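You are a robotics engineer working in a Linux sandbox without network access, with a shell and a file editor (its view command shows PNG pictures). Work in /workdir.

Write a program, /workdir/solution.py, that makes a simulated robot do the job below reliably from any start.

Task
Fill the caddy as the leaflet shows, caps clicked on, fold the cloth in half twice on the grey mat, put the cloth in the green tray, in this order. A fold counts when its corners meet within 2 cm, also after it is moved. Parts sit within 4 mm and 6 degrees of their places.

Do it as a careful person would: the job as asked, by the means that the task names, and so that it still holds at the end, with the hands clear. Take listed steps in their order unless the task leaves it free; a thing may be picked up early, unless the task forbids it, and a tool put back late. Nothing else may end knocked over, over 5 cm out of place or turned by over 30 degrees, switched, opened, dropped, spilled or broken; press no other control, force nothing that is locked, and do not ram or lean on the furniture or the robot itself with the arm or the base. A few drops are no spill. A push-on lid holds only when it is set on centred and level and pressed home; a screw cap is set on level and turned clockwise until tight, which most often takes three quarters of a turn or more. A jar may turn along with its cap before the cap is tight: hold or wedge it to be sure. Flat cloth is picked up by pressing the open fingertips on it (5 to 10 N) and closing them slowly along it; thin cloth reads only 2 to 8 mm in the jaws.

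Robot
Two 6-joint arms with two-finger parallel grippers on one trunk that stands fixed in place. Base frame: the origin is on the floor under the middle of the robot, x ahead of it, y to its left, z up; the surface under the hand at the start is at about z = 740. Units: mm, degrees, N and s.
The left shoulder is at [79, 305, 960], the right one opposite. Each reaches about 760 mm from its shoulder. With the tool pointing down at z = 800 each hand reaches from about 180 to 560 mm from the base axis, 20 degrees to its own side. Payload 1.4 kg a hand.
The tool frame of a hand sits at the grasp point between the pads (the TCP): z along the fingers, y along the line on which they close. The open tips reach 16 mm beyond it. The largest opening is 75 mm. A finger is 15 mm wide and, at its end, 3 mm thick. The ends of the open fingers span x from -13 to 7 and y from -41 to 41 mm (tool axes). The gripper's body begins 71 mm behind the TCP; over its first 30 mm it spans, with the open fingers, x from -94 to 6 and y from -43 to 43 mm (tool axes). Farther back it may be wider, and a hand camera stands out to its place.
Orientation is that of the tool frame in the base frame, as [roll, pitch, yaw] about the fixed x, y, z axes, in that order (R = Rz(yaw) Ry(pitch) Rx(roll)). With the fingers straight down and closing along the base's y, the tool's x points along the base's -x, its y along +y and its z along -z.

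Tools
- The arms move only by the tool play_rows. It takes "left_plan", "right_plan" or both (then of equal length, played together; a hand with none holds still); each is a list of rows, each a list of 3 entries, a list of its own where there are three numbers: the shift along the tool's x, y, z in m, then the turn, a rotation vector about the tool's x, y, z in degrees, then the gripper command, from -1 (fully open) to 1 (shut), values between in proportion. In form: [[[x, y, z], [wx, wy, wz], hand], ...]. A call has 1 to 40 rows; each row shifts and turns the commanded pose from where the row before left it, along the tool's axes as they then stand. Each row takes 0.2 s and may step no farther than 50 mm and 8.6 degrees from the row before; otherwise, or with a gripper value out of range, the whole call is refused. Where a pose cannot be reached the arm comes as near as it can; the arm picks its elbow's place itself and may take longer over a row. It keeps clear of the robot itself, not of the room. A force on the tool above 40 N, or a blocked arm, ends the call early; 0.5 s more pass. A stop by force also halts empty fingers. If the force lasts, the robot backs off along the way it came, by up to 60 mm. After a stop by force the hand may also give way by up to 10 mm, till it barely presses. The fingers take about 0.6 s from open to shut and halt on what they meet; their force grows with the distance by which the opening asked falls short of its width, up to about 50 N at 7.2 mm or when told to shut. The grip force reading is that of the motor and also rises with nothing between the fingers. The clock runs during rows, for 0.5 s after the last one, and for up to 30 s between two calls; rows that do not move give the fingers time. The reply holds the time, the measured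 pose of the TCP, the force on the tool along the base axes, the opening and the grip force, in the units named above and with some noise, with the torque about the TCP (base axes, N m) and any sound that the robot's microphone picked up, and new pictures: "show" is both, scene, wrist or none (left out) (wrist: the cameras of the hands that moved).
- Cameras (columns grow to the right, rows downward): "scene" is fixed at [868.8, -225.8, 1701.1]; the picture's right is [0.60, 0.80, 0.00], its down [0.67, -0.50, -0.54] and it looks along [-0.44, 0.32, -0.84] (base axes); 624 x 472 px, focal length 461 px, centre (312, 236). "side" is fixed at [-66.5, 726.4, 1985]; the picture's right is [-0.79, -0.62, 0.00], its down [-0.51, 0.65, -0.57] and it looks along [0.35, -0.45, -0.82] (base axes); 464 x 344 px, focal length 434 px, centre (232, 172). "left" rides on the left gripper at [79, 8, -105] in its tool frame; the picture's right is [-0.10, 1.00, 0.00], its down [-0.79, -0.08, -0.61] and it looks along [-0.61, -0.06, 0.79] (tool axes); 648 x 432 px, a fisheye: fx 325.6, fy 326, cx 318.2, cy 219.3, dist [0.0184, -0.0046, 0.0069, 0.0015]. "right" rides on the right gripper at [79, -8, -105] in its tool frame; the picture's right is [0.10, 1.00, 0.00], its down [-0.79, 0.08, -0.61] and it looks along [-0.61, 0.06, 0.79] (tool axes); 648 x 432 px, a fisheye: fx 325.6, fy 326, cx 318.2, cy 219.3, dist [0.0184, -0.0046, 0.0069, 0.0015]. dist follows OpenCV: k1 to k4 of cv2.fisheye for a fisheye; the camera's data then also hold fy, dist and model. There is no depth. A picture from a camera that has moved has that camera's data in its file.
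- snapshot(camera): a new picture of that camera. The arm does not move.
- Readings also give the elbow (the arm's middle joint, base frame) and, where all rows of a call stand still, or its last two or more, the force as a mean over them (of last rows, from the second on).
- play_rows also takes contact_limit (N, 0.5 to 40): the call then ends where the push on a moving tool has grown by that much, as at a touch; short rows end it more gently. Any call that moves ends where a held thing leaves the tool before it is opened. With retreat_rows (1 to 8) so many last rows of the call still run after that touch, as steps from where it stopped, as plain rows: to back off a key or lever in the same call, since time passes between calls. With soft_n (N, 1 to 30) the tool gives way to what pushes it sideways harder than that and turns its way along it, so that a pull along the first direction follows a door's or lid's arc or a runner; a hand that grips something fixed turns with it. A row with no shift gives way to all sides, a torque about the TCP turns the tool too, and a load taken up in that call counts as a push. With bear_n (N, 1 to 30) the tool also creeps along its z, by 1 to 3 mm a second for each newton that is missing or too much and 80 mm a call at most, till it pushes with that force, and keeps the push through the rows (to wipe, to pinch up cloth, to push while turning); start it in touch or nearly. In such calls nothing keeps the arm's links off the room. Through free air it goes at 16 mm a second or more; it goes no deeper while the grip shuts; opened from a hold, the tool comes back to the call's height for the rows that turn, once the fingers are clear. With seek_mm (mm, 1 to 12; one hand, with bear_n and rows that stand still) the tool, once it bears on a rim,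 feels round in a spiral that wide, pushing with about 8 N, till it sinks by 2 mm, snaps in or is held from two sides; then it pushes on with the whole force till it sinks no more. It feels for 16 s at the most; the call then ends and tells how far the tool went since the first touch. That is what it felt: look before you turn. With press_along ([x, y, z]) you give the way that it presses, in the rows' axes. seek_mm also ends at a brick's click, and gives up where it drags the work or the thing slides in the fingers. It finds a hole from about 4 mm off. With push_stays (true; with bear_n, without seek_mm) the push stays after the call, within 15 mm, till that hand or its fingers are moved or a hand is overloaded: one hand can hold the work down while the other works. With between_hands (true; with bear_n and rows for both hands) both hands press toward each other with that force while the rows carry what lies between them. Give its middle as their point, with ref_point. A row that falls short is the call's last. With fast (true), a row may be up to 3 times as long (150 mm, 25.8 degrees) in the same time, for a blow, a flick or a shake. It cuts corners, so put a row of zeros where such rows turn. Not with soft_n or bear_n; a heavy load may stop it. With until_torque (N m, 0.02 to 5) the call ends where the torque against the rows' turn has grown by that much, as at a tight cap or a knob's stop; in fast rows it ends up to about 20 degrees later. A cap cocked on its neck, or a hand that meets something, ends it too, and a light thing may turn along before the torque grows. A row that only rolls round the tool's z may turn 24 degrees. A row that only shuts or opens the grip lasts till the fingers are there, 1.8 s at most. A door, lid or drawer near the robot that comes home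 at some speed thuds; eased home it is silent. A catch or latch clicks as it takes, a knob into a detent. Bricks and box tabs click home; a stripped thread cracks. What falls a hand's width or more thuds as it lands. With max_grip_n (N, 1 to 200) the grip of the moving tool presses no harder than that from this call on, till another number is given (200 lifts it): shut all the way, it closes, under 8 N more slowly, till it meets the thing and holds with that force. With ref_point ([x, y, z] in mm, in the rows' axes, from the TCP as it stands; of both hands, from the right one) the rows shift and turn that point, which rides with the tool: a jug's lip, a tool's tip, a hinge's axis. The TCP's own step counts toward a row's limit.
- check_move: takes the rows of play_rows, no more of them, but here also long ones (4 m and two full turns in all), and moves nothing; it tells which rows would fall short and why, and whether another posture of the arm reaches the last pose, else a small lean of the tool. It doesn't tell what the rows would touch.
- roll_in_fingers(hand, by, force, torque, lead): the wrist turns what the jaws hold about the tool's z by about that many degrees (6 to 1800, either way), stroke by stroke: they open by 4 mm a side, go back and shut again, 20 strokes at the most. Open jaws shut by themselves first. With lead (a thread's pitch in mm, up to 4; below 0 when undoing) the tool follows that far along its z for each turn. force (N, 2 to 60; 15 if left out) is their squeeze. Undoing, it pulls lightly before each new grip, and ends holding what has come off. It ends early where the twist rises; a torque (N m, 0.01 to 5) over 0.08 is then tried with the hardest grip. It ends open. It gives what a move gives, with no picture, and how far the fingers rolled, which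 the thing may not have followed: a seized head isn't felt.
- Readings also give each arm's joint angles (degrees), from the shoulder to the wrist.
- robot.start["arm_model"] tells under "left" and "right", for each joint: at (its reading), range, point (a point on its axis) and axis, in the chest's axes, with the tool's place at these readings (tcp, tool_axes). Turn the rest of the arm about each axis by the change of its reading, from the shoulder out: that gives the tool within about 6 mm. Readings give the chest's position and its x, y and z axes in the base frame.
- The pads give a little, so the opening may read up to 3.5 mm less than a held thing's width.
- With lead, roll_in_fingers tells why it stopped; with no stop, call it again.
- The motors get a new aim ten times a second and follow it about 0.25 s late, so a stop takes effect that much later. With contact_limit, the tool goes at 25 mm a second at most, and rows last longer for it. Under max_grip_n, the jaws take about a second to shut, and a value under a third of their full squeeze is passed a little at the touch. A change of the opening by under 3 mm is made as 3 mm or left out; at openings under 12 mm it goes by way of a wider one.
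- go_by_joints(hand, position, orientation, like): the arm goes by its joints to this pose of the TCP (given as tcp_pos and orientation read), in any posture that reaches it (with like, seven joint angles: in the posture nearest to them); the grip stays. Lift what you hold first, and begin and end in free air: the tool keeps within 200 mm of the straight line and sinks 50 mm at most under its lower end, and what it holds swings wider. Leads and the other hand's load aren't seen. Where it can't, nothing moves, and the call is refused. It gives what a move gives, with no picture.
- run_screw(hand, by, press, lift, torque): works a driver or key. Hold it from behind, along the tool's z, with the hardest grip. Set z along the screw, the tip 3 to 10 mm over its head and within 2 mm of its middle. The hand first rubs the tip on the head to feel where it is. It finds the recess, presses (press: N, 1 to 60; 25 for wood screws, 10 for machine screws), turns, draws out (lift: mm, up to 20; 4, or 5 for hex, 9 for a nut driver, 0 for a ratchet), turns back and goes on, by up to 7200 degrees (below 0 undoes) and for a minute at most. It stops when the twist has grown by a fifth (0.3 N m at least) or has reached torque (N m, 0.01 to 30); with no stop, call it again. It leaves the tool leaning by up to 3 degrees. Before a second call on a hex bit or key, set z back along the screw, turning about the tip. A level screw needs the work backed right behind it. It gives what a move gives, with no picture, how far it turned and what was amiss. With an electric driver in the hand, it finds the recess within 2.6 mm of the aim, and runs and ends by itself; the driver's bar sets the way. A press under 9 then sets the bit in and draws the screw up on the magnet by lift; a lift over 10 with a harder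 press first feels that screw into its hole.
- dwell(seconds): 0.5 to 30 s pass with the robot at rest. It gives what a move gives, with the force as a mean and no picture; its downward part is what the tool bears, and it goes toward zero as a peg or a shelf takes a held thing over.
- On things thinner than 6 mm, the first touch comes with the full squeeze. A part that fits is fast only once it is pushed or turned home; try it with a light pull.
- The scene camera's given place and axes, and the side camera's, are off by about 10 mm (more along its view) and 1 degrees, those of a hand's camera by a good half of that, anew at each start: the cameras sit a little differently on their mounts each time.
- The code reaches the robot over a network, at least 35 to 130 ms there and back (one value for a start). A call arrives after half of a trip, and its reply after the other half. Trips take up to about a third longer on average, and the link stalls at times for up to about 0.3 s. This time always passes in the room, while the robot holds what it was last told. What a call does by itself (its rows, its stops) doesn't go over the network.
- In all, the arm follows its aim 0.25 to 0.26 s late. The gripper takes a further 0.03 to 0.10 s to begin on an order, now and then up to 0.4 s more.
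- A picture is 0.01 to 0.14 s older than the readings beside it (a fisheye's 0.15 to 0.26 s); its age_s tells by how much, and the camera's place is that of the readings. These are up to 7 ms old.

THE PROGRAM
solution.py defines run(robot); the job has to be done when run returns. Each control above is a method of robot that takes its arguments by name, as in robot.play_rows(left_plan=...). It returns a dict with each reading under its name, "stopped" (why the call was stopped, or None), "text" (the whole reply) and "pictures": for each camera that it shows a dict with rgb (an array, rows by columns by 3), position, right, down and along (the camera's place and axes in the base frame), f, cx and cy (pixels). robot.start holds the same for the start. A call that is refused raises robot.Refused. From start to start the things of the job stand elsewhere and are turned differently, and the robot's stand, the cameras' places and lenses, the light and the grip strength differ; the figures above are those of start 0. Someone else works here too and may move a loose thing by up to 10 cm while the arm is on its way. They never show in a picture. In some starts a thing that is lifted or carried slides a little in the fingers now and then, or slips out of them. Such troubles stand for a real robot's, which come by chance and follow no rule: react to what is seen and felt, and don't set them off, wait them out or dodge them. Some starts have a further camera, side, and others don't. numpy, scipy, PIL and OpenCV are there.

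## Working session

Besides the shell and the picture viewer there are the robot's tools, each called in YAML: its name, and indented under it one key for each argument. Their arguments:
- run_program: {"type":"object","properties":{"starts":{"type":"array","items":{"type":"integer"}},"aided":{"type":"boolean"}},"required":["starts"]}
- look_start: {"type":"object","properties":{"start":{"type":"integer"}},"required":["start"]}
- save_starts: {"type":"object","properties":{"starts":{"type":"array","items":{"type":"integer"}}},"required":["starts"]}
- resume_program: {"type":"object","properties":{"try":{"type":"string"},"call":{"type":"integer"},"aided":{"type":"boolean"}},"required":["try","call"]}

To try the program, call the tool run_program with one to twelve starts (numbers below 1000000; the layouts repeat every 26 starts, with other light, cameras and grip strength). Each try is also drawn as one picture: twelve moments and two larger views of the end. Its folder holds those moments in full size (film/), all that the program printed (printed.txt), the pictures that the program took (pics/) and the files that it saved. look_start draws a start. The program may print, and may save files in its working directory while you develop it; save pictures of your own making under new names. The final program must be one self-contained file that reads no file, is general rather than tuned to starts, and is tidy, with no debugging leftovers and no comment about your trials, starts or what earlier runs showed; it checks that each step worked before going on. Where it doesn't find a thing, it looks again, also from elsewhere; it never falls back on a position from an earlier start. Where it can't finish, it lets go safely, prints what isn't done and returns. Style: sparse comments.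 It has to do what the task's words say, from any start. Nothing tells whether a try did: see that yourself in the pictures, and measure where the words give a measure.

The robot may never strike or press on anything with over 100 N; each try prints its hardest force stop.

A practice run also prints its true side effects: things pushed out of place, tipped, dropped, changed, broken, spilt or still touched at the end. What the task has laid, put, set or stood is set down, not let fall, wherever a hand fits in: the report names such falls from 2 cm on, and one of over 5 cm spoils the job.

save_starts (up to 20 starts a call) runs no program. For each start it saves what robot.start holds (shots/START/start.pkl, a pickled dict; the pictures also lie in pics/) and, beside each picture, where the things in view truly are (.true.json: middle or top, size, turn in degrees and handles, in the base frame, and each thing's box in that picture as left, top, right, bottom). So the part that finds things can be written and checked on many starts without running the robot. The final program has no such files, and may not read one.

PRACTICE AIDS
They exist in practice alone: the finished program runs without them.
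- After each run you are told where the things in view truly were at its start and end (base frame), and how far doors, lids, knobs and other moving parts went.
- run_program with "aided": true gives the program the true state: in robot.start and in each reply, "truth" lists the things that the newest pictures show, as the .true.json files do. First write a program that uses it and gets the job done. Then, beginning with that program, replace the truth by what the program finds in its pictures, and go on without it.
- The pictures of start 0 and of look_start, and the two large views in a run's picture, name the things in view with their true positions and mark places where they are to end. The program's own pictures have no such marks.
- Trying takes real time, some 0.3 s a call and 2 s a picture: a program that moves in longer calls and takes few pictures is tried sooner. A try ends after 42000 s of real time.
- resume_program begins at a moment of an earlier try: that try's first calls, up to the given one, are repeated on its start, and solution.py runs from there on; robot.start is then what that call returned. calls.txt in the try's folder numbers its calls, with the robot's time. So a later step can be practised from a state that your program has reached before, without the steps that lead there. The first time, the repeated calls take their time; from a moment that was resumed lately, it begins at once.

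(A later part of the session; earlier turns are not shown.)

run_program:
  starts: [1003,1005,1006,1009,1013,1015,1020,1023,1046,1060,1072,1086]
  aided: true

```text
start 1003: the program ran to its end; ended at 505 s after 242 calls; force stops 0; side effects: none; picture: runs/190_start1003/film.png
truly, at the start (base frame, mm): marker caddy middle [584.0, 212.0, 764.0], turned 44.0 degrees; black marker middle [373.0, 347.0, 755.0], turned -90.0 degrees; blue marker middle [373.0, 435.0, 755.0], turned -90.0 degrees; red marker middle [373.0, 305.0, 755.0], turned -90.0 degrees; green marker middle [373.0, 391.0, 755.0], turned -90.0 degrees; board eraser middle [639.0, 396.0, 755.0], turned -171.0 degrees; board spray bottle middle [513.0, 364.0, 798.0], turned -111.0 degrees; black marker cap middle [440.0, 250.0, 750.0], turned 77.0 degrees; blue marker cap middle [390.0, 174.0, 750.0], turned -156.0 degrees; red marker cap middle [291.0, 245.0, 750.0], turned 103.0 degrees; green marker cap middle [272.0, 350.0, 750.0], turned 65.0 degrees; cloth middle [450.0, -87.0, 744.0], its own corners [[284.0, 52.0, 743.0], [309.0, -252.0, 743.0], [616.0, -221.0, 743.0], [592.0, 67.0, 743.0]], 99% lying open; grey mat top [484.0, -55.0, 742.0], turned -90.0 degrees; tray top [641.0, -386.0, 744.0], turned -89.0 degrees
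truly, at the end (base frame, mm): marker caddy middle [584.0, 212.0, 764.0], turned 44.0 degrees; black marker middle [373.0, 347.0, 755.0], turned -90.0 degrees; blue marker middle [373.0, 435.0, 755.0], turned -90.0 degrees; red marker middle [373.0, 305.0, 755.0], turned -90.0 degrees; green marker middle [373.0, 391.0, 755.0], turned -90.0 degrees; board eraser middle [639.0, 396.0, 755.0], turned -171.0 degrees; board spray bottle middle [513.0, 364.0, 798.0], turned -111.0 degrees; black marker cap middle [440.0, 250.0, 750.0], turned 77.0 degrees; blue marker cap middle [390.0, 174.0, 750.0], turned -156.0 degrees; red marker cap middle [291.0, 245.0, 750.0], turned 103.0 degrees; green marker cap middle [272.0, 350.0, 750.0], turned 65.0 degrees; cloth middle [627.0, -398.0, 748.0], its own corners [[693.0, -470.0, 748.0], [702.0, -472.0, 747.0], [700.0, -472.0, 745.0], [697.0, -465.0, 748.0]], 26% lying open; grey mat top [484.0, -55.0, 742.0], turned -90.0 degrees; tray top [619.0, -391.0, 744.0], turned -90.0 degrees
calls 242 real 781

start 1005: the program ran to its end; ended at 424 s after 184 calls; force stops 0; side effects: none; picture: runs/190_start1005/film.png
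truly, at the start (base frame, mm): marker caddy middle [545.0, 237.0, 763.0], turned -96.0 degrees; black marker middle [373.0, 347.0, 755.0], turned -90.0 degrees; blue marker middle [373.0, 435.0, 755.0], turned -90.0 degrees; red marker middle [373.0, 305.0, 755.0], turned -90.0 degrees; green marker middle [373.0, 391.0, 755.0], turned -90.0 degrees; board eraser middle [605.0, 419.0, 755.0], turned 142.0 degrees; board spray bottle middle [338.0, 228.0, 798.0], turned -17.0 degrees; black marker cap middle [270.0, 293.0, 750.0], turned 165.0 degrees; blue marker cap middle [417.0, 198.0, 750.0], turned 142.0 degrees; red marker cap middle [645.0, 216.0, 750.0], turned 117.0 degrees; green marker cap middle [354.0, 155.0, 751.0], turned 98.0 degrees; cloth middle [521.0, -68.0, 744.0], its own corners [[337.0, 46.0, 743.0], [405.0, -252.0, 743.0], [704.0, -178.0, 741.0], [640.0, 104.0, 743.0]], 99% lying open; grey mat top [484.0, -55.0, 742.0], turned -90.0 degrees; tray top [549.0, -382.0, 744.0], turned -86.0 degrees
truly, at the end (base frame, mm): marker caddy middle [545.0, 237.0, 763.0], turned -96.0 degrees; black marker middle [373.0, 347.0, 755.0], turned -90.0 degrees; blue marker middle [373.0, 435.0, 755.0], turned -90.0 degrees; red marker middle [373.0, 305.0, 755.0], turned -90.0 degrees; green marker middle [373.0, 391.0, 755.0], turned -90.0 degrees; board eraser middle [605.0, 419.0, 755.0], turned 142.0 degrees; board spray bottle middle [338.0, 228.0, 798.0], turned -17.0 degrees; black marker cap middle [270.0, 293.0, 750.0], turned 165.0 degrees; blue marker cap middle [417.0, 198.0, 750.0], turned 142.0 degrees; red marker cap middle [645.0, 216.0, 750.0], turned 117.0 degrees; green marker cap middle [354.0, 155.0, 751.0], turned 98.0 degrees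; cloth middle [563.0, -390.0, 748.0], its own corners [[631.0, -465.0, 747.0], [629.0, -468.0, 746.0], [628.0, -463.0, 745.0], [631.0, -465.0, 753.0]], 27% lying open; grey mat top [484.0, -55.0, 742.0], turned -90.0 degrees; tray top [556.0, -370.0, 744.0], turned -95.0 degrees
calls 184 real 668

start 1006: the program ran to its end; ended at 563 s after 255 calls; force stops 0; side effects: none; picture: runs/190_start1006/film.png
truly, at the start (base frame, mm): marker caddy middle [691.0, 256.0, 763.0], turned 2.0 degrees; black marker middle [473.0, 397.0, 755.0], turned -90.0 degrees; blue marker middle [473.0, 485.0, 755.0], turned -90.0 degrees; red marker middle [473.0, 355.0, 755.0], turned -90.0 degrees; green marker middle [473.0, 441.0, 755.0], turned -90.0 degrees; board eraser middle [718.0, 420.0, 755.0], turned 51.0 degrees; board spray bottle middle [516.0, 222.0, 798.0], turned 91.0 degrees; black marker cap middle [392.0, 222.0, 750.0], turned -145.0 degrees; blue marker cap middle [440.0, 222.0, 750.0], turned -79.0 degrees; red marker cap middle [358.0, 466.0, 750.0], turned -42.0 degrees; green marker cap middle [533.0, 302.0, 750.0], turned -52.0 degrees; cloth middle [584.0, -5.0, 744.0], its own corners [[413.0, 127.0, 743.0], [450.0, -176.0, 743.0], [755.0, -132.0, 743.0], [720.0, 153.0, 743.0]], 99% lying open; grey mat top [584.0, -5.0, 742.0], turned -90.0 degrees; tray top [759.0, -339.0, 744.0], turned -96.0 degrees
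truly, at the end (base frame, mm): marker caddy middle [691.0, 256.0, 763.0], turned 2.0 degrees; black marker middle [473.0, 397.0, 755.0], turned -90.0 degrees; blue marker middle [473.0, 485.0, 755.0], turned -90.0 degrees; red marker middle [473.0, 355.0, 755.0], turned -90.0 degrees; green marker middle [473.0, 441.0, 755.0], turned -90.0 degrees; board eraser middle [718.0, 420.0, 755.0], turned 51.0 degrees; board spray bottle middle [751.0, 238.0, 804.0], turned 111.0 degrees; black marker cap middle [392.0, 222.0, 750.0], turned -145.0 degrees; blue marker cap middle [440.0, 222.0, 750.0], turned -79.0 degrees; red marker cap middle [358.0, 466.0, 750.0], turned -42.0 degrees; green marker cap middle [533.0, 302.0, 750.0], turned -52.0 degrees; cloth middle [740.0, -352.0, 749.0], its own corners [[807.0, -432.0, 746.0], [804.0, -423.0, 747.0], [798.0, -428.0, 745.0], [805.0, -433.0, 751.0]], 26% lying open; grey mat top [584.0, -5.0, 742.0], turned -90.0 degrees; tray top [736.0, -339.0, 744.0], turned -96.0 degrees
calls 255 real 786

start 1009: the program ran to its end; ended at 492 s after 223 calls; force stops 0; side effects: none; picture: runs/190_start1009/film.png
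truly, at the start (base frame, mm): marker caddy middle [605.0, 261.0, 763.0], turned -141.0 degrees; black marker middle [373.0, 347.0, 755.0], turned -90.0 degrees; blue marker middle [373.0, 435.0, 755.0], turned -90.0 degrees; red marker middle [373.0, 305.0, 755.0], turned -90.0 degrees; green marker middle [373.0, 391.0, 755.0], turned -90.0 degrees; board eraser middle [635.0, 418.0, 755.0], turned -29.0 degrees; board spray bottle middle [365.0, 224.0, 798.0], turned 97.0 degrees; black marker cap middle [474.0, 282.0, 750.0], turned 130.0 degrees; blue marker cap middle [299.0, 168.0, 750.0], turned -164.0 degrees; red marker cap middle [459.0, 169.0, 750.0], turned 7.0 degrees; green marker cap middle [377.0, 165.0, 750.0], turned 116.0 degrees; cloth middle [524.0, -80.0, 744.0], its own corners [[355.0, 56.0, 743.0], [386.0, -248.0, 743.0], [692.0, -211.0, 741.0], [663.0, 76.0, 743.0]], 99% lying open; grey mat top [484.0, -55.0, 742.0], turned -90.0 degrees; tray top [708.0, -372.0, 744.0], turned -86.0 degrees
truly, at the end (base frame, mm): marker caddy middle [605.0, 261.0, 763.0], turned -141.0 degrees; black marker middle [373.0, 347.0, 755.0], turned -90.0 degrees; blue marker middle [373.0, 435.0, 755.0], turned -90.0 degrees; red marker middle [373.0, 305.0, 755.0], turned -90.0 degrees; green marker middle [373.0, 391.0, 755.0], turned -90.0 degrees; board eraser middle [635.0, 418.0, 755.0], turned -29.0 degrees; board spray bottle middle [365.0, 224.0, 798.0], turned 97.0 degrees; black marker cap middle [474.0, 282.0, 750.0], turned 130.0 degrees; blue marker cap middle [299.0, 168.0, 750.0], turned -164.0 degrees; red marker cap middle [459.0, 169.0, 750.0], turned 7.0 degrees; green marker cap middle [377.0, 165.0, 750.0], turned 116.0 degrees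; cloth middle [694.0, -390.0, 748.0], its own corners [[772.0, -456.0, 750.0], [772.0, -456.0, 747.0], [773.0, -451.0, 746.0], [772.0, -454.0, 752.0]], 26% lying open; grey mat top [484.0, -55.0, 742.0], turned -90.0 degrees; tray top [685.0, -373.0, 744.0], turned -87.0 degrees
calls 223 real 745

start 1013: the program ran to its end; ended at 373 s after 185 calls; force stops 0; side effects: none; picture: runs/190_start1013/film.png
truly, at the start (base frame, mm): marker caddy middle [531.0, 236.0, 763.0], turned -93.0 degrees; black marker middle [373.0, 347.0, 755.0], turned -90.0 degrees; blue marker middle [373.0, 435.0, 755.0], turned -90.0 degrees; red marker middle [373.0, 305.0, 755.0], turned -90.0 degrees; green marker middle [373.0, 391.0, 755.0], turned -90.0 degrees; board eraser middle [633.0, 394.0, 755.0], turned -176.0 degrees; board spray bottle middle [641.0, 237.0, 798.0], turned -132.0 degrees; black marker cap middle [423.0, 211.0, 750.0], turned -44.0 degrees; blue marker cap middle [662.0, 304.0, 750.0], turned 117.0 degrees; red marker cap middle [472.0, 390.0, 750.0], turned 93.0 degrees; green marker cap middle [269.0, 402.0, 750.0], turned 58.0 degrees; cloth middle [486.0, -24.0, 744.0], its own corners [[313.0, 106.0, 743.0], [355.0, -197.0, 743.0], [659.0, -149.0, 743.0], [619.0, 137.0, 743.0]], 99% lying open; grey mat top [484.0, -55.0, 742.0], turned -90.0 degrees; tray top [612.0, -365.0, 744.0], turned -86.0 degrees
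truly, at the end (base frame, mm): marker caddy middle [531.0, 236.0, 763.0], turned -93.0 degrees; black marker middle [373.0, 347.0, 755.0], turned -90.0 degrees; blue marker middle [373.0, 435.0, 755.0], turned -90.0 degrees; red marker middle [373.0, 305.0, 755.0], turned -90.0 degrees; green marker middle [373.0, 391.0, 755.0], turned -90.0 degrees; board eraser middle [633.0, 394.0, 755.0], turned -176.0 degrees; board spray bottle middle [641.0, 237.0, 798.0], turned -132.0 degrees; black marker cap middle [423.0, 211.0, 750.0], turned -44.0 degrees; blue marker cap middle [662.0, 304.0, 750.0], turned 117.0 degrees; red marker cap middle [472.0, 390.0, 750.0], turned 93.0 degrees; green marker cap middle [269.0, 402.0, 750.0], turned 58.0 degrees; cloth middle [602.0, -390.0, 748.0], its own corners [[686.0, -452.0, 751.0], [680.0, -452.0, 748.0], [681.0, -450.0, 745.0], [685.0, -450.0, 752.0]], 26% lying open; grey mat top [484.0, -55.0, 742.0], turned -90.0 degrees; tray top [596.0, -373.0, 744.0], turned -88.0 degrees
calls 185 real 578

start 1015: the program ran to its end; ended at 668 s after 303 calls; force stops 0; side effects: none; picture: runs/190_start1015/film.png
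truly, at the start (base frame, mm): marker caddy middle [689.0, 77.0, 763.0], turned -174.0 degrees; black marker middle [473.0, 147.0, 755.0], turned -90.0 degrees; blue marker middle [473.0, 235.0, 755.0], turned -90.0 degrees; red marker middle [473.0, 105.0, 755.0], turned -90.0 degrees; green marker middle [473.0, 191.0, 755.0], turned -90.0 degrees; board eraser middle [657.0, 225.0, 755.0], turned -103.0 degrees; board spray bottle middle [375.0, -120.0, 798.0], turned -109.0 degrees; black marker cap middle [454.0, 25.0, 750.0], turned 161.0 degrees; blue marker cap middle [392.0, -14.0, 750.0], turned -91.0 degrees; red marker cap middle [631.0, -65.0, 752.0], turned -139.0 degrees; green marker cap middle [362.0, 231.0, 750.0], turned 118.0 degrees; cloth middle [613.0, -254.0, 744.0], its own corners [[433.0, -133.0, 743.0], [491.0, -433.0, 743.0], [792.0, -370.0, 741.0], [738.0, -86.0, 743.0]], 99% lying open; grey mat top [584.0, -255.0, 742.0], turned -90.0 degrees; tray top [654.0, -588.0, 744.0], turned -84.0 degrees
truly, at the end (base frame, mm): marker caddy middle [689.0, 77.0, 763.0], turned -174.0 degrees; black marker middle [473.0, 147.0, 755.0], turned -90.0 degrees; blue marker middle [473.0, 235.0, 755.0], turned -90.0 degrees; red marker middle [473.0, 105.0, 755.0], turned -90.0 degrees; green marker middle [473.0, 191.0, 755.0], turned -90.0 degrees; board eraser middle [657.0, 225.0, 755.0], turned -103.0 degrees; board spray bottle middle [626.0, 92.0, 804.0], turned -113.0 degrees; black marker cap middle [454.0, 25.0, 750.0], turned 161.0 degrees; blue marker cap middle [392.0, -14.0, 750.0], turned -91.0 degrees; red marker cap middle [633.0, -64.0, 752.0], turned 21.0 degrees; green marker cap middle [362.0, 231.0, 750.0], turned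 118.0 degrees; cloth middle [635.0, -559.0, 755.0], its own corners [[715.0, -697.0, 754.0], [674.0, -432.0, 746.0], [675.0, -429.0, 748.0], [716.0, -691.0, 766.0]], 37% lying open; grey mat top [584.0, -255.0, 742.0], turned -90.0 degrees; tray top [634.0, -594.0, 744.0], turned -94.0 degrees
calls 303 real 927

start 1020: the program ran to its end; ended at 521 s after 247 calls; force stops 0; side effects: none; picture: runs/190_start1020/film.png
truly, at the start (base frame, mm): marker caddy middle [545.0, 317.0, 763.0], turned 88.0 degrees; black marker middle [323.0, 397.0, 755.0], turned -90.0 degrees; blue marker middle [323.0, 485.0, 755.0], turned -90.0 degrees; red marker middle [323.0, 355.0, 755.0], turned -90.0 degrees; green marker middle [323.0, 441.0, 755.0], turned -90.0 degrees; board eraser middle [494.0, 482.0, 755.0], turned 7.0 degrees; board spray bottle middle [415.0, 212.0, 798.0], turned 90.0 degrees; black marker cap middle [208.0, 421.0, 750.0], turned -66.0 degrees; blue marker cap middle [341.0, 232.0, 750.0], turned -174.0 degrees; red marker cap middle [415.0, 297.0, 750.0], turned -3.0 degrees; green marker cap middle [333.0, 305.0, 750.0], turned -129.0 degrees; cloth middle [410.0, 6.0, 744.0], its own corners [[239.0, 139.0, 743.0], [276.0, -165.0, 743.0], [581.0, -122.0, 743.0], [546.0, 165.0, 743.0]], 99% lying open; grey mat top [434.0, -5.0, 742.0], turned -90.0 degrees; tray top [505.0, -336.0, 744.0], turned -95.0 degrees
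truly, at the end (base frame, mm): marker caddy middle [545.0, 317.0, 763.0], turned 88.0 degrees; black marker middle [323.0, 397.0, 755.0], turned -90.0 degrees; blue marker middle [323.0, 485.0, 755.0], turned -90.0 degrees; red marker middle [323.0, 355.0, 755.0], turned -90.0 degrees; green marker middle [323.0, 441.0, 755.0], turned -90.0 degrees; board eraser middle [494.0, 482.0, 755.0], turned 7.0 degrees; board spray bottle middle [565.0, 377.0, 804.0], turned 60.0 degrees; black marker cap middle [208.0, 421.0, 750.0], turned -66.0 degrees; blue marker cap middle [341.0, 232.0, 750.0], turned -174.0 degrees; red marker cap middle [415.0, 297.0, 750.0], turned -3.0 degrees; green marker cap middle [333.0, 305.0, 750.0], turned -129.0 degrees; cloth middle [508.0, -349.0, 749.0], its own corners [[575.0, -427.0, 756.0], [572.0, -423.0, 754.0], [577.0, -419.0, 751.0], [574.0, -425.0, 758.0]], 26% lying open; grey mat top [434.0, -5.0, 742.0], turned -90.0 degrees; tray top [506.0, -337.0, 744.0], turned -96.0 degrees
calls 247 real 747

start 1023: the program ran to its end; ended at 445 s after 207 calls; force stops 0; side effects: none; picture: runs/190_start1023/film.png
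truly, at the start (base frame, mm): marker caddy middle [582.0, 322.0, 763.0], turned 65.0 degrees; black marker middle [373.0, 397.0, 755.0], turned -90.0 degrees; blue marker middle [373.0, 485.0, 755.0], turned -90.0 degrees; red marker middle [373.0, 355.0, 755.0], turned -90.0 degrees; green marker middle [373.0, 441.0, 755.0], turned -90.0 degrees; board eraser middle [562.0, 470.0, 755.0], turned -5.0 degrees; board spray bottle middle [333.0, 272.0, 798.0], turned -104.0 degrees; black marker cap middle [276.0, 460.0, 750.0], turned 119.0 degrees; blue marker cap middle [436.0, 239.0, 750.0], turned 45.0 degrees; red marker cap middle [266.0, 327.0, 750.0], turned -142.0 degrees; green marker cap middle [263.0, 205.0, 750.0], turned -49.0 degrees; cloth middle [459.0, -14.0, 744.0], its own corners [[303.0, 136.0, 743.0], [307.0, -169.0, 743.0], [615.0, -159.0, 743.0], [611.0, 129.0, 743.0]], 100% lying open; grey mat top [484.0, -5.0, 742.0], turned -90.0 degrees; tray top [659.0, -333.0, 744.0], turned -99.0 degrees
truly, at the end (base frame, mm): marker caddy middle [582.0, 322.0, 763.0], turned 65.0 degrees; black marker middle [373.0, 397.0, 755.0], turned -90.0 degrees; blue marker middle [373.0, 485.0, 755.0], turned -90.0 degrees; red marker middle [373.0, 355.0, 755.0], turned -90.0 degrees; green marker middle [373.0, 441.0, 755.0], turned -90.0 degrees; board eraser middle [562.0, 470.0, 755.0], turned -5.0 degrees; board spray bottle middle [333.0, 272.0, 798.0], turned -104.0 degrees; black marker cap middle [276.0, 460.0, 750.0], turned 119.0 degrees; blue marker cap middle [436.0, 239.0, 750.0], turned 45.0 degrees; red marker cap middle [266.0, 327.0, 750.0], turned -142.0 degrees; green marker cap middle [263.0, 205.0, 750.0], turned -49.0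 degrees; cloth middle [656.0, -335.0, 749.0], its own corners [[721.0, -415.0, 757.0], [719.0, -413.0, 755.0], [713.0, -414.0, 753.0], [721.0, -413.0, 763.0]], 26% lying open; grey mat top [484.0, -5.0, 742.0], turned -90.0 degrees; tray top [647.0, -331.0, 744.0], turned -98.0 degrees
calls 207 real 660

start 1046: the program ran to its end; ended at 482 s after 238 calls; force stops 0; side effects: none; picture: runs/190_start1046/film.png
truly, at the start (base frame, mm): marker caddy middle [545.0, 317.0, 763.0], turned 88.0 degrees; black marker middle [323.0, 397.0, 755.0], turned -90.0 degrees; blue marker middle [323.0, 485.0, 755.0], turned -90.0 degrees; red marker middle [323.0, 355.0, 755.0], turned -90.0 degrees; green marker middle [323.0, 441.0, 755.0], turned -90.0 degrees; board eraser middle [494.0, 482.0, 755.0], turned 7.0 degrees; board spray bottle middle [415.0, 212.0, 798.0], turned 90.0 degrees; black marker cap middle [208.0, 421.0, 750.0], turned -66.0 degrees; blue marker cap middle [341.0, 232.0, 750.0], turned -174.0 degrees; red marker cap middle [415.0, 297.0, 750.0], turned -3.0 degrees; green marker cap middle [333.0, 305.0, 750.0], turned -129.0 degrees; cloth middle [410.0, 6.0, 744.0], its own corners [[239.0, 139.0, 743.0], [276.0, -165.0, 743.0], [581.0, -122.0, 743.0], [546.0, 165.0, 743.0]], 99% lying open; grey mat top [434.0, -5.0, 742.0], turned -90.0 degrees; tray top [505.0, -336.0, 744.0], turned -95.0 degrees
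truly, at the end (base frame, mm): marker caddy middle [545.0, 317.0, 763.0], turned 88.0 degrees; black marker middle [323.0, 397.0, 755.0], turned -90.0 degrees; blue marker middle [323.0, 485.0, 755.0], turned -90.0 degrees; red marker middle [323.0, 355.0, 755.0], turned -90.0 degrees; green marker middle [323.0, 441.0, 755.0], turned -90.0 degrees; board eraser middle [494.0, 482.0, 755.0], turned 7.0 degrees; board spray bottle middle [567.0, 379.0, 804.0], turned 72.0 degrees; black marker cap middle [208.0, 421.0, 750.0], turned -66.0 degrees; blue marker cap middle [341.0, 232.0, 750.0], turned -174.0 degrees; red marker cap middle [415.0, 297.0, 750.0], turned -3.0 degrees; green marker cap middle [333.0, 305.0, 750.0], turned -129.0 degrees; cloth middle [507.0, -350.0, 751.0], its own corners [[570.0, -425.0, 753.0], [572.0, -428.0, 747.0], [570.0, -427.0, 745.0], [571.0, -425.0, 755.0]], 25% lying open; grey mat top [434.0, -5.0, 742.0], turned -90.0 degrees; tray top [506.0, -337.0, 744.0], turned -95.0 degrees
calls 238 real 689

start 1060: the program ran to its end; ended at 465 s after 241 calls; force stops 0; side effects: none; picture: runs/190_start1060/film.png
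truly, at the start (base frame, mm): marker caddy middle [478.0, 255.0, 763.0], turned -85.0 degrees; black marker middle [323.0, 347.0, 755.0], turned -90.0 degrees; blue marker middle [323.0, 435.0, 755.0], turned -90.0 degrees; red marker middle [323.0, 305.0, 755.0], turned -90.0 degrees; green marker middle [323.0, 391.0, 755.0], turned -90.0 degrees; board eraser middle [468.0, 405.0, 755.0], turned 8.0 degrees; board spray bottle middle [364.0, 215.0, 798.0], turned -176.0 degrees; black marker cap middle [289.0, 151.0, 750.0], turned 169.0 degrees; blue marker cap middle [383.0, 150.0, 750.0], turned 16.0 degrees; red marker cap middle [564.0, 329.0, 750.0], turned -90.0 degrees; green marker cap middle [579.0, 263.0, 750.0], turned -129.0 degrees; cloth middle [396.0, -65.0, 744.0], its own corners [[214.0, 51.0, 741.0], [278.0, -247.0, 743.0], [578.0, -176.0, 743.0], [517.0, 106.0, 743.0]], 99% lying open; grey mat top [434.0, -55.0, 742.0], turned -90.0 degrees; tray top [592.0, -380.0, 744.0], turned -102.0 degrees
truly, at the end (base frame, mm): marker caddy middle [478.0, 255.0, 763.0], turned -85.0 degrees; black marker middle [323.0, 347.0, 755.0], turned -90.0 degrees; blue marker middle [323.0, 435.0, 755.0], turned -90.0 degrees; red marker middle [323.0, 305.0, 755.0], turned -90.0 degrees; green marker middle [323.0, 391.0, 755.0], turned -90.0 degrees; board eraser middle [468.0, 405.0, 755.0], turned 8.0 degrees; board spray bottle middle [462.0, 194.0, 804.0], turned 177.0 degrees; black marker cap middle [289.0, 151.0, 750.0], turned 169.0 degrees; blue marker cap middle [383.0, 150.0, 750.0], turned 16.0 degrees; red marker cap middle [564.0, 329.0, 750.0], turned -90.0 degrees; green marker cap middle [579.0, 263.0, 750.0], turned -129.0 degrees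; cloth middle [600.0, -393.0, 750.0], its own corners [[668.0, -468.0, 762.0], [666.0, -463.0, 751.0], [665.0, -465.0, 745.0], [667.0, -460.0, 753.0]], 26% lying open; grey mat top [434.0, -55.0, 742.0], turned -90.0 degrees; tray top [590.0, -382.0, 744.0], turned -93.0 degrees
calls 241 real 682

start 1072: the program ran to its end; ended at 508 s after 241 calls; force stops 0; side effects: none; picture: runs/190_start1072/film.png
truly, at the start (base frame, mm): marker caddy middle [545.0, 317.0, 763.0], turned 88.0 degrees; black marker middle [323.0, 397.0, 755.0], turned -90.0 degrees; blue marker middle [323.0, 485.0, 755.0], turned -90.0 degrees; red marker middle [323.0, 355.0, 755.0], turned -90.0 degrees; green marker middle [323.0, 441.0, 755.0], turned -90.0 degrees; board eraser middle [494.0, 482.0, 755.0], turned 7.0 degrees; board spray bottle middle [415.0, 212.0, 798.0], turned 90.0 degrees; black marker cap middle [208.0, 421.0, 750.0], turned -66.0 degrees; blue marker cap middle [341.0, 232.0, 750.0], turned -174.0 degrees; red marker cap middle [415.0, 297.0, 750.0], turned -3.0 degrees; green marker cap middle [333.0, 305.0, 750.0], turned -129.0 degrees; cloth middle [410.0, 6.0, 744.0], its own corners [[239.0, 139.0, 743.0], [276.0, -165.0, 743.0], [581.0, -122.0, 743.0], [546.0, 165.0, 743.0]], 99% lying open; grey mat top [434.0, -5.0, 742.0], turned -90.0 degrees; tray top [505.0, -336.0, 744.0], turned -95.0 degrees; green tray middle [505.0, -336.0, 755.0], turned -95.0 degrees
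truly, at the end (base frame, mm): marker caddy middle [545.0, 317.0, 763.0], turned 88.0 degrees; black marker middle [323.0, 397.0, 755.0], turned -90.0 degrees; blue marker middle [323.0, 485.0, 755.0], turned -90.0 degrees; red marker middle [323.0, 355.0, 755.0], turned -90.0 degrees; green marker middle [323.0, 441.0, 755.0], turned -90.0 degrees; board eraser middle [494.0, 482.0, 755.0], turned 7.0 degrees; board spray bottle middle [565.0, 379.0, 804.0], turned 68.0 degrees; black marker cap middle [208.0, 421.0, 750.0], turned -66.0 degrees; blue marker cap middle [341.0, 232.0, 750.0], turned -174.0 degrees; red marker cap middle [415.0, 297.0, 750.0], turned -3.0 degrees; green marker cap middle [333.0, 305.0, 750.0], turned -129.0 degrees; cloth middle [513.0, -352.0, 749.0], its own corners [[577.0, -430.0, 757.0], [576.0, -431.0, 755.0], [580.0, -421.0, 751.0], [577.0, -428.0, 760.0]], 26% lying open; grey mat top [434.0, -5.0, 742.0], turned -90.0 degrees; tray top [506.0, -336.0, 744.0], turned -95.0 degrees
calls 241 real 730

start 1086: the program ran to its end; ended at 429 s after 213 calls; force stops 0; side effects: none; picture: runs/190_start1086/film.png
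truly, at the start (base frame, mm): marker caddy middle [478.0, 255.0, 763.0], turned -85.0 degrees; black marker middle [323.0, 347.0, 755.0], turned -90.0 degrees; blue marker middle [323.0, 435.0, 755.0], turned -90.0 degrees; red marker middle [323.0, 305.0, 755.0], turned -90.0 degrees; green marker middle [323.0, 391.0, 755.0], turned -90.0 degrees; board eraser middle [468.0, 405.0, 755.0], turned 8.0 degrees; board spray bottle middle [364.0, 215.0, 798.0], turned -176.0 degrees; black marker cap middle [289.0, 151.0, 750.0], turned 169.0 degrees; blue marker cap middle [383.0, 150.0, 750.0], turned 16.0 degrees; red marker cap middle [564.0, 329.0, 750.0], turned -90.0 degrees; green marker cap middle [579.0, 263.0, 750.0], turned -129.0 degrees; cloth middle [396.0, -65.0, 744.0], its own corners [[214.0, 51.0, 741.0], [278.0, -247.0, 743.0], [578.0, -176.0, 743.0], [517.0, 106.0, 743.0]], 99% lying open; grey mat top [434.0, -55.0, 742.0], turned -90.0 degrees; tray top [592.0, -380.0, 744.0], turned -102.0 degrees
truly, at the end (base frame, mm): marker caddy middle [478.0, 255.0, 763.0], turned -85.0 degrees; black marker middle [323.0, 347.0, 755.0], turned -90.0 degrees; blue marker middle [323.0, 435.0, 755.0], turned -90.0 degrees; red marker middle [323.0, 305.0, 755.0], turned -90.0 degrees; green marker middle [323.0, 391.0, 755.0], turned -90.0 degrees; board eraser middle [468.0, 405.0, 755.0], turned 8.0 degrees; board spray bottle middle [463.0, 194.0, 804.0], turned -174.0 degrees; black marker cap middle [289.0, 151.0, 750.0], turned 169.0 degrees; blue marker cap middle [383.0, 150.0, 750.0], turned 16.0 degrees; red marker cap middle [564.0, 329.0, 750.0], turned -90.0 degrees; green marker cap middle [579.0, 263.0, 750.0], turned -129.0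 degrees; cloth middle [600.0, -382.0, 751.0], its own corners [[653.0, -464.0, 748.0], [656.0, -458.0, 748.0], [654.0, -468.0, 745.0], [655.0, -469.0, 753.0]], 25% lying open; grey mat top [434.0, -55.0, 742.0], turned -90.0 degrees; tray top [592.0, -380.0, 744.0], turned -102.0 degrees
calls 213 real 646
```

```bash
cd /workdir; python3 t162.py 190; sed -n '/^FOLD_ONCE/,$p' runs/190_start1015/out.txt | grep -av "refit\|JUMP\|^@" | sed 's/  */ /g' | cut -c1-125; ./cv.sh 5 '190_start1015/v_1[4-9]*' '190_start1015/v_2*'
```

```text
VH 190.1005 L17 l1 t26 F1  -6, -9| -5, -5 r  1, -2,  2 dc1   3,  7 up  -6, -5, 3| -2, -1, 2|-28, -7,10 F2   1,  1, 3| -1,  1, 2| -1,  0, 6  6/ 2 E  9/ 5
VH 190.1009 L21 l1 t24 F1  -6, -9| -6,  1 r  0, -2,  2 dc1   2,  4 up  -6,  2, 3| -6,  1, 2|-29, -4,10 F2  -3,  3, 3| -5,  1, 2| -4,  2, 8  9/ 5 E  7/ 5
VH 190.1023 L9  l1 t21 F1  -6, -8| -9,  4 r  1, -1,  0 dc1   4,  3 up -13,  1, 6| -8,  1, 8|-32, -2,11 F2  -1,  5, 5| -3,  0, 3| -3,  4,11 12/ 5 E 13/ 8
VH 190.1046 L6  l1 t15 F1  -9, -8| -8, -1 r -1, -1,  1 dc1   8,  4 up -13,  2, 3| -2,  1, 2|-22,  1, 9 F2  -5, -1, 3| -1, -2, 1| -4,  2, 8  9/ 5 E 10/ 4
VH 190.1072 L6  l1 t15 F1  -8,-10|-11,  1 r  0, -1,  2 dc1   3,  0 up -16,  1, 3| -6, -5,10|-30, -3, 9 F2  -3,  1, 5| -1, -5, 5| -2,  2, 9  9/ 7 E 12/11
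VH 190.1003 L15 l2 t24 F1  -6, -7| -7,  2 r  1, -3, -1 dc1   4, 10 up -16, -4, 5|-10,  6,10|-24, -7, 6 F2  -8,  0, 6| -4,  6, 7| -7,  1, 8 11/ 8 E  9/ 9
VH 190.1013 L25 l1 t24 F1  -5,-10|-12,  0 r  2, -3,  1 dc1   3,  2 up  -4,  2, 5| -4, -6, 5|-26,  1, 9 F2   1,  2, 6| -3, -6, 5| -3,  3,10 11/ 9 E  8/ 6
VH 190.1020 L6  l1 t15 F1 -10, -8|-14,  2 r  0, -1,  1 dc1   3,  1 up  -6,  4, 5| -6, -6, 5|-23,  0, 7 F2   1,  3, 5| -2, -6, 4| -3,  0, 7 10/10 E 10/ 8
VH 190.1060 L20 l1 t21 F1 -10, -6|-10,  4 r  2, -3,  6 dc1   9,  8 up  -1, -1, 2| -6,  8, 4|-18,  4, 9 F2   1, -1, 2| -5,  8, 2| -1,  6, 5 10/10 E 18/ 8
VH 190.1015 L1  r1 t13 F1  -6, -6| -6,  3 r 16,-12, 15 dc1   0, -1 up  11,-12, 6| -6, -3, 2| -6,-13,17 F2  13,  4,13| -4, -4, 4| -5,  5,17 20/18 E 30/26
VH 190.1086 L20 l1 t24 F1  -8, -5| -8,  2 r -1,  0, -1 dc1   6, 11 up  -8,-14, 3| -9,  8, 8|-10, -4, 8 F2  -3,-11, 3| -6,  8, 5| -1,  3, 9 19/19 E 12/11
VH 190.1006 L18 l1 t30 F1  -6, -9|-12,  1 r  4, -6, 15 dc1   4,  7 up  -1,-16, 2| -6, -1, 4|-23, -6,19 F2   3,-18, 0| -5, -2, 3|-13,-18,18 29/22 E 11/10
FOLD_ONCE 124 c3 -12, 151, 1| -6, -6, 2| -6, 3, 2| 298 306 top 11 42.0 74.5 
checkpoint 124 fold-once
end right 127 c3 -12, 151, 1| -6, -6, 2| -6, 3, 2| 298 306 top 11 42.0 41.4 err -1.1,1.5
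 pin [27. 3.] [36. 1.]
 pinch right tilt 24 z -0.8 2.6 -> 1.0 inner slid 6.3 opening 3.0
scooped 135 c3 -37, 122, 2| 12, -6, 20| -6, 3, 2| 269 281 top 22 42.0 3.0 
raised 137 c3 -50, 107, 65| 16, -12, 15| -7, 3, 2| 260 277 top 84 42.0 3.0 
 blue 0.00 21
 inset -25 35 excess 0
laid13 141 c3 -21,-125, 14| -33, 29, 30| -6, 2, 3| -43, 13, 13| SPREAD 54 xy 45 top 33 42.0 3.2 
above 152 c3 8,-145, 18| -1, -16, 6| -6, 2, 2| -13, -5, 17| SPREAD 22 xy 18 top 24 42.0 75.0 
 c23 [ 8. -13.] outmost [ 14. -15.] top [ 2. -25.] [ -7. -11.]
above 168 c3 17,-138, 18| 10, -7, 8| -4, 3, 2| -4, 3, 17| SPREAD 19 xy 17 top 23 42.0 75.0 
 c23 [ 8. -13.] outmost [16. -5.] top [ 1. -22.] [-5. -0.]
above 184 c3 23,-134, 19| 15, -2, 9| -3, 3, 2| 1, 7, 18| SPREAD 20 xy 19 top 23 42.0 74.7 
 c23 [ 8. -13.] outmost [18. 1.] top [ 8. -6.] [-3. 7.]
above 199 c3 23,-134, 18| 13, -4, 10| -4, 2, 2| 1, 7, 17| SPREAD 20 xy 18 top 21 42.0 75.0 
 c23 [ 8. -13.] outmost [19. -1.] top [ 9. -6.] [-3. 7.]
above 213 c3 22,-134, 18| 12, -6, 13| -6, -0, 4| 0, 7, 17| SPREAD 20 xy 18 top 21 42.0 75.0 
 c23 [ 8. -13.] outmost [19. -2.] top [ 9. -8.] [-4. 6.]
FOLD_AGAIN 215 c3 22,-134, 18| 12, -6, 13| -6, -0, 4| 0, 7, 17| SPREAD 20 xy 18 top 21 42.0 75.0 
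checkpoint 215 fold-again
 tray tilt 20 [11. -6.] 11 -> -15 (-14)
stack 230 c3 22,-134, 18| 12, -6, 13| -6, -0, 4| 0, 7, 17| SPREAD 20 xy 18 top 21 42.0 69.7 err -0.8,-15.1 10.0,-17.2
 pin [28. 0.] [24. 5.]
 pinch right tilt 26 z -1.4 -1.9 -> 1.7 inner slid -25.6 opening 12.5
gripped 240 c3 12,-143, 18| 19, -16, 19| -2, 1, 1| -3, 1, 18| SPREAD 32 xy 28 top 31 42.0 4.2 
lifted 244 c3 -11,-126, 80| -9, -1, 87| -3, 2, 2| -29, 15, 79| SPREAD 87 xy 33 top 92 74.9 4.2 
 blue 0.96 21
stack 251 c3 32,-129, 18| 26, -5, 8| -3, 2, 1| 14, 15, 17| SPREAD 31 xy 30 top 28 74.9 69.7 err 3.0,-12.7
 pin [16. 29.] [18. 3.]
 pinch right tilt 26 z -0.4 -0.1 -> -2.1 inner slid -23.6 opening 4.2
gripped 262 c3 24,-157, 1| 22, -16, 6| -2, 1, 1| 15, -10, 0| SPREAD 30 xy 30 top 32 74.9 4.2 
lifted 266 c3 6,-143, 74| 19, -14, 14| -3, 1, 0| 14, -9, 5| SPREAD 30 xy 26 top 93 74.9 4.2 
 blue 0.00 21
 drape skew -36 tilt 42
down 269 c3 125,-420, 10| 3, -2, 13| 1, -8, 0| 262 267 top 35 74.9 3.8 
freed 271 c3 132,-408, 10| 1, -13, 2| -1, -6, -1| 260 253 top 35 74.9 27.7 
aslant 277 c3 132,-408, 10| 1, -13, 2| -1, -6, -1| 260 253 top 35 74.9 74.5 
 height 14 lag 11 -11 [ 0. -1. 10. 8.]
 tray tilt 12 [-31. 2.] -15 -> -5 (11)
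 tray tilt 15 [-18. -6.] -5 -> 1 (11)
STOW 303 c3 301,-342, 24| 2, -6,-12| 1, -3, -2| 268 266 top 37 74.9 75.0 
checkpoint 303 stow
```

View /workdir/tmp/a.png

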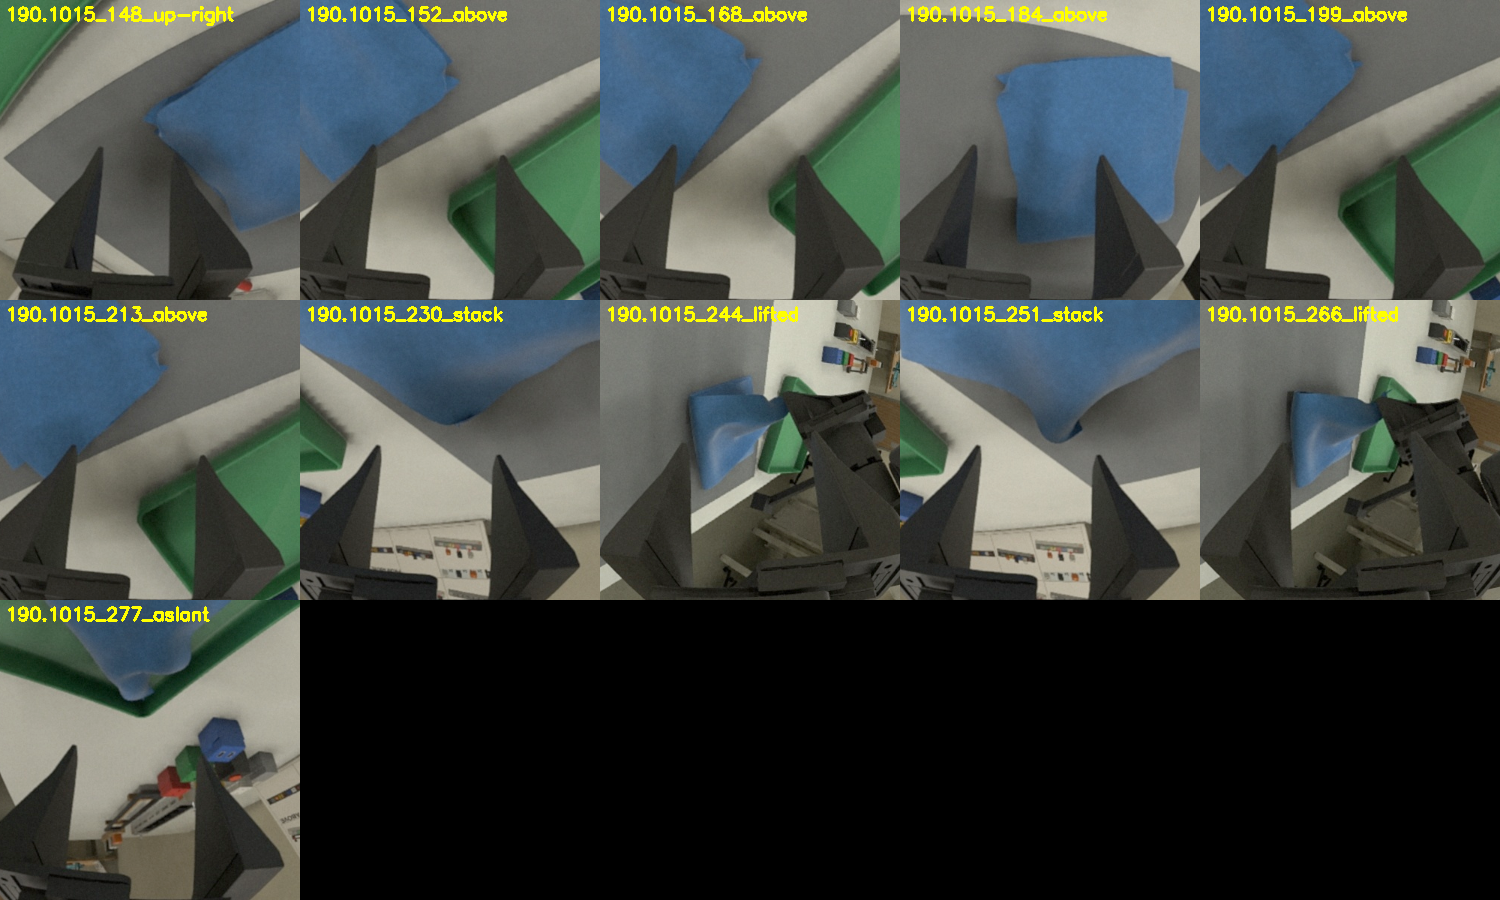

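```bash
cd /workdir && sed -i "s/K('hu', \[4, 8, 15\])/K('hu', [6, 12, 26])/" src/m_cloth.py; sed -n '/ site /,/^FOLD_ONCE/p' runs/190_start1015/out.txt | grep -av "refit\|JUMP\|^@" | sed 's/  */ /g' | cut -c1-125; for d in runs/18[0-9]_start1015 runs/18[0-2]_start{27,53,79}; do echo $d $(grep -a "site\|drape\|pinch.*\|^ *c23" $d/out.txt | sed 's/  */ /g; s/outmost.*//; s/z .*->//' | uniq | tr '\n' ';' | cut -c1-420); done 2>/dev/null; grep -ah -m1 "^ *c23" runs/18[3-9]_*/out.txt runs/19*/out.txt | sed 's/outmost.*//; s/c23//; s/[ .]*\]/]/; s/\[ */[/; s/\. */,/; s/ //g' | tr '\n' ' '; ./cv.sh 4 '190_start1015/v_0*far*' '190_start1015/v_1[0-2]*above*'
```

```text
 site [-30. -8.] 4 right
drawn-3,43 62 c3 158, 172, 1| -303, -44, 0| -293, -71, 0| 309 280 top 21 75.0 0.0 
end left 75 c3 158, 172, 1| -303, -44, 0| -293, -71, 0| 309 280 top 21 35.0 0.0 err -0.2,0.7
 pin [30. 1.]
 pinch left tilt 27 z -3.0 -0.9 -> -3.1 inner slid -2.0 opening 3.2
end right 83 c3 158, 172, 1| -278, -57, 4| -295, -69, 0| 289 280 top 21 1.5 38.0 err 0.5,-0.4
 pin [32. -3.]
 pinch right tilt 3 z -1.8 0.1 -> -0.4 inner slid -2.0 opening 1.7
 insets [ 22. -16.] [22. 20.] span 278
far left 91 c3 5, 153, 1| -121, -37,238| -127, 1,243| 270 308 top 244 1.5 1.7 UNSEEN
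far right 92 c3 5, 153, 1| -121, -37,238| -127, 1,243| 270 308 top 244 1.5 1.7 UNSEEN
 at [-28. 153.] [ -2. -154.]
far left 94 c3 -10, 151, 1| -180, -47,169| -186, -10,175| 269 307 top 176 1.5 1.7 UNSEEN
far right 95 c3 -10, 151, 1| -180, -47,169| -186, -10,175| 269 307 top 176 1.5 1.7 err 2.4,-2.1
 at [-28. 153.] [ 18. -157.]
far left 97 c3 -12, 151, 1| -94, -42, 67| -86, -1, 72| 269 307 top 74 1.5 1.7 err 1.5,1.8
far right 98 c3 -12, 151, 1| -94, -42, 67| -86, -1, 72| 269 307 top 74 1.5 1.7 err 2.1,-0.8
 at [-10. 153.] [ 19. -156.]
laid6 103 c3 -12, 151, 1| -22, -21, 10| -25, 12, 18| 274 306 top 19 1.5 1.7 
opened 115 c3 -12, 151, 1| -6, -6, 2| -6, 3, 2| 298 306 top 11 42.0 41.4 
above 119 c3 -12, 151, 1| -6, -6, 2| -6, 3, 2| 298 306 top 11 42.0 74.5 
 c21 [ 2. -1.] outmost [ 1. -0.] top [-7. -2.] [-7. -2.]
above 122 c3 -12, 151, 1| -6, -6, 2| -6, 3, 2| 298 306 top 11 42.0 74.5 
 c30 [ 2. -0.] outmost [ 0. -1.] top [-9. 1.] [-8. 1.]
FOLD_ONCE 124 c3 -12, 151, 1| -6, -6, 2| -6, 3, 2| 298 306 top 11 42.0 74.5 
runs/184_start1015 site [-30. -8.] 4 right; pinch left tilt 25 -2.2 inner slid -1.6 opening 0.9; pinch right tilt 3 -0.6 inner slid 2.1 opening 2.7; pinch left tilt 27 -2.4 inner slid -0.8 opening 2.9; pinch left tilt 29 -3.0 inner slid -1.9 opening 2.7; pinch right tilt 21 0.8 inner slid -1.4 opening 2.5; c23 [ 2. -1.] ; c23 [2. 0.] ; c23 [ 2. -1.] ; pinch right tilt 26 -1.8 inner slid -32.8 opening 2.5; drape skew -33 tilt 39;
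runs/185_start1015 site [-30. -8.] 4 right; pinch left tilt 25 -2.2 inner slid -1.5 opening 2.1; pinch right tilt 3 -0.5 inner slid 1.8 opening 2.7; pinch right tilt 21 0.7 inner slid -1.0 opening 1.7; pinch right tilt 18 0.9 inner slid 2.6 opening 2.9; c23 [2. 1.] ; pinch right tilt 26 -1.7 inner slid -33.4 opening 5.1; drape skew -34 tilt 42; c23 [ 172. -148.] ;
runs/186_start1015 site [-30. -8.] 4 right; pinch left tilt 31 -1.9 inner slid -1.3 opening 0.9; pinch right tilt 2 -0.6 inner slid 0.3 opening 2.3; pinch left tilt 29 -3.0 inner slid -2.0 opening 2.5; pinch right tilt 18 0.9 inner slid 2.9 opening 2.5; c23 [ 1. -1.] ; pinch right tilt 26 -1.5 inner slid -32.0 opening 3.0; drape skew -34 tilt 42;
runs/18[0-2]_start27
runs/18[0-2]_start53
runs/18[0-2]_start79
[1,-0] [0,1] [1,1] [-0,0] [2,0] [1,1] [1,-1] [1,0] [1,2] [2,2] [2,2] [2,-1] [1,1] [2,1] [1,1] [2,1] [2,-0] [1,1] [1,1] [1,0] [2,2] [1,0] [1,1] [2,1] [2,1] [1,1] [1,-1] [1,2] [2,1] [2,1] [2,1] [1,2] [1,1] [2,0] [2,-0] [0,1] [1,2] [2,1] [2,2] [1,2] [1,-1] [1,1] [3,2] [2,1] [1,-0] [1,1] [2,1] [2,1] [2,2] [2,0] [1,1] [1,1] [2,2] [1,1] [1,1] [1,1] [2,-1] [2,0] [1,2] [2,1] [2,1] [1,0] [1,0] [1,-1] [1,0] [1,1] [1,-0] [1,-2] [2,-8] [1,-0] [2,1] [8,-13] [1,1] [1,-0] [2,1] [1,1] [1,1] [2,1] 
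```

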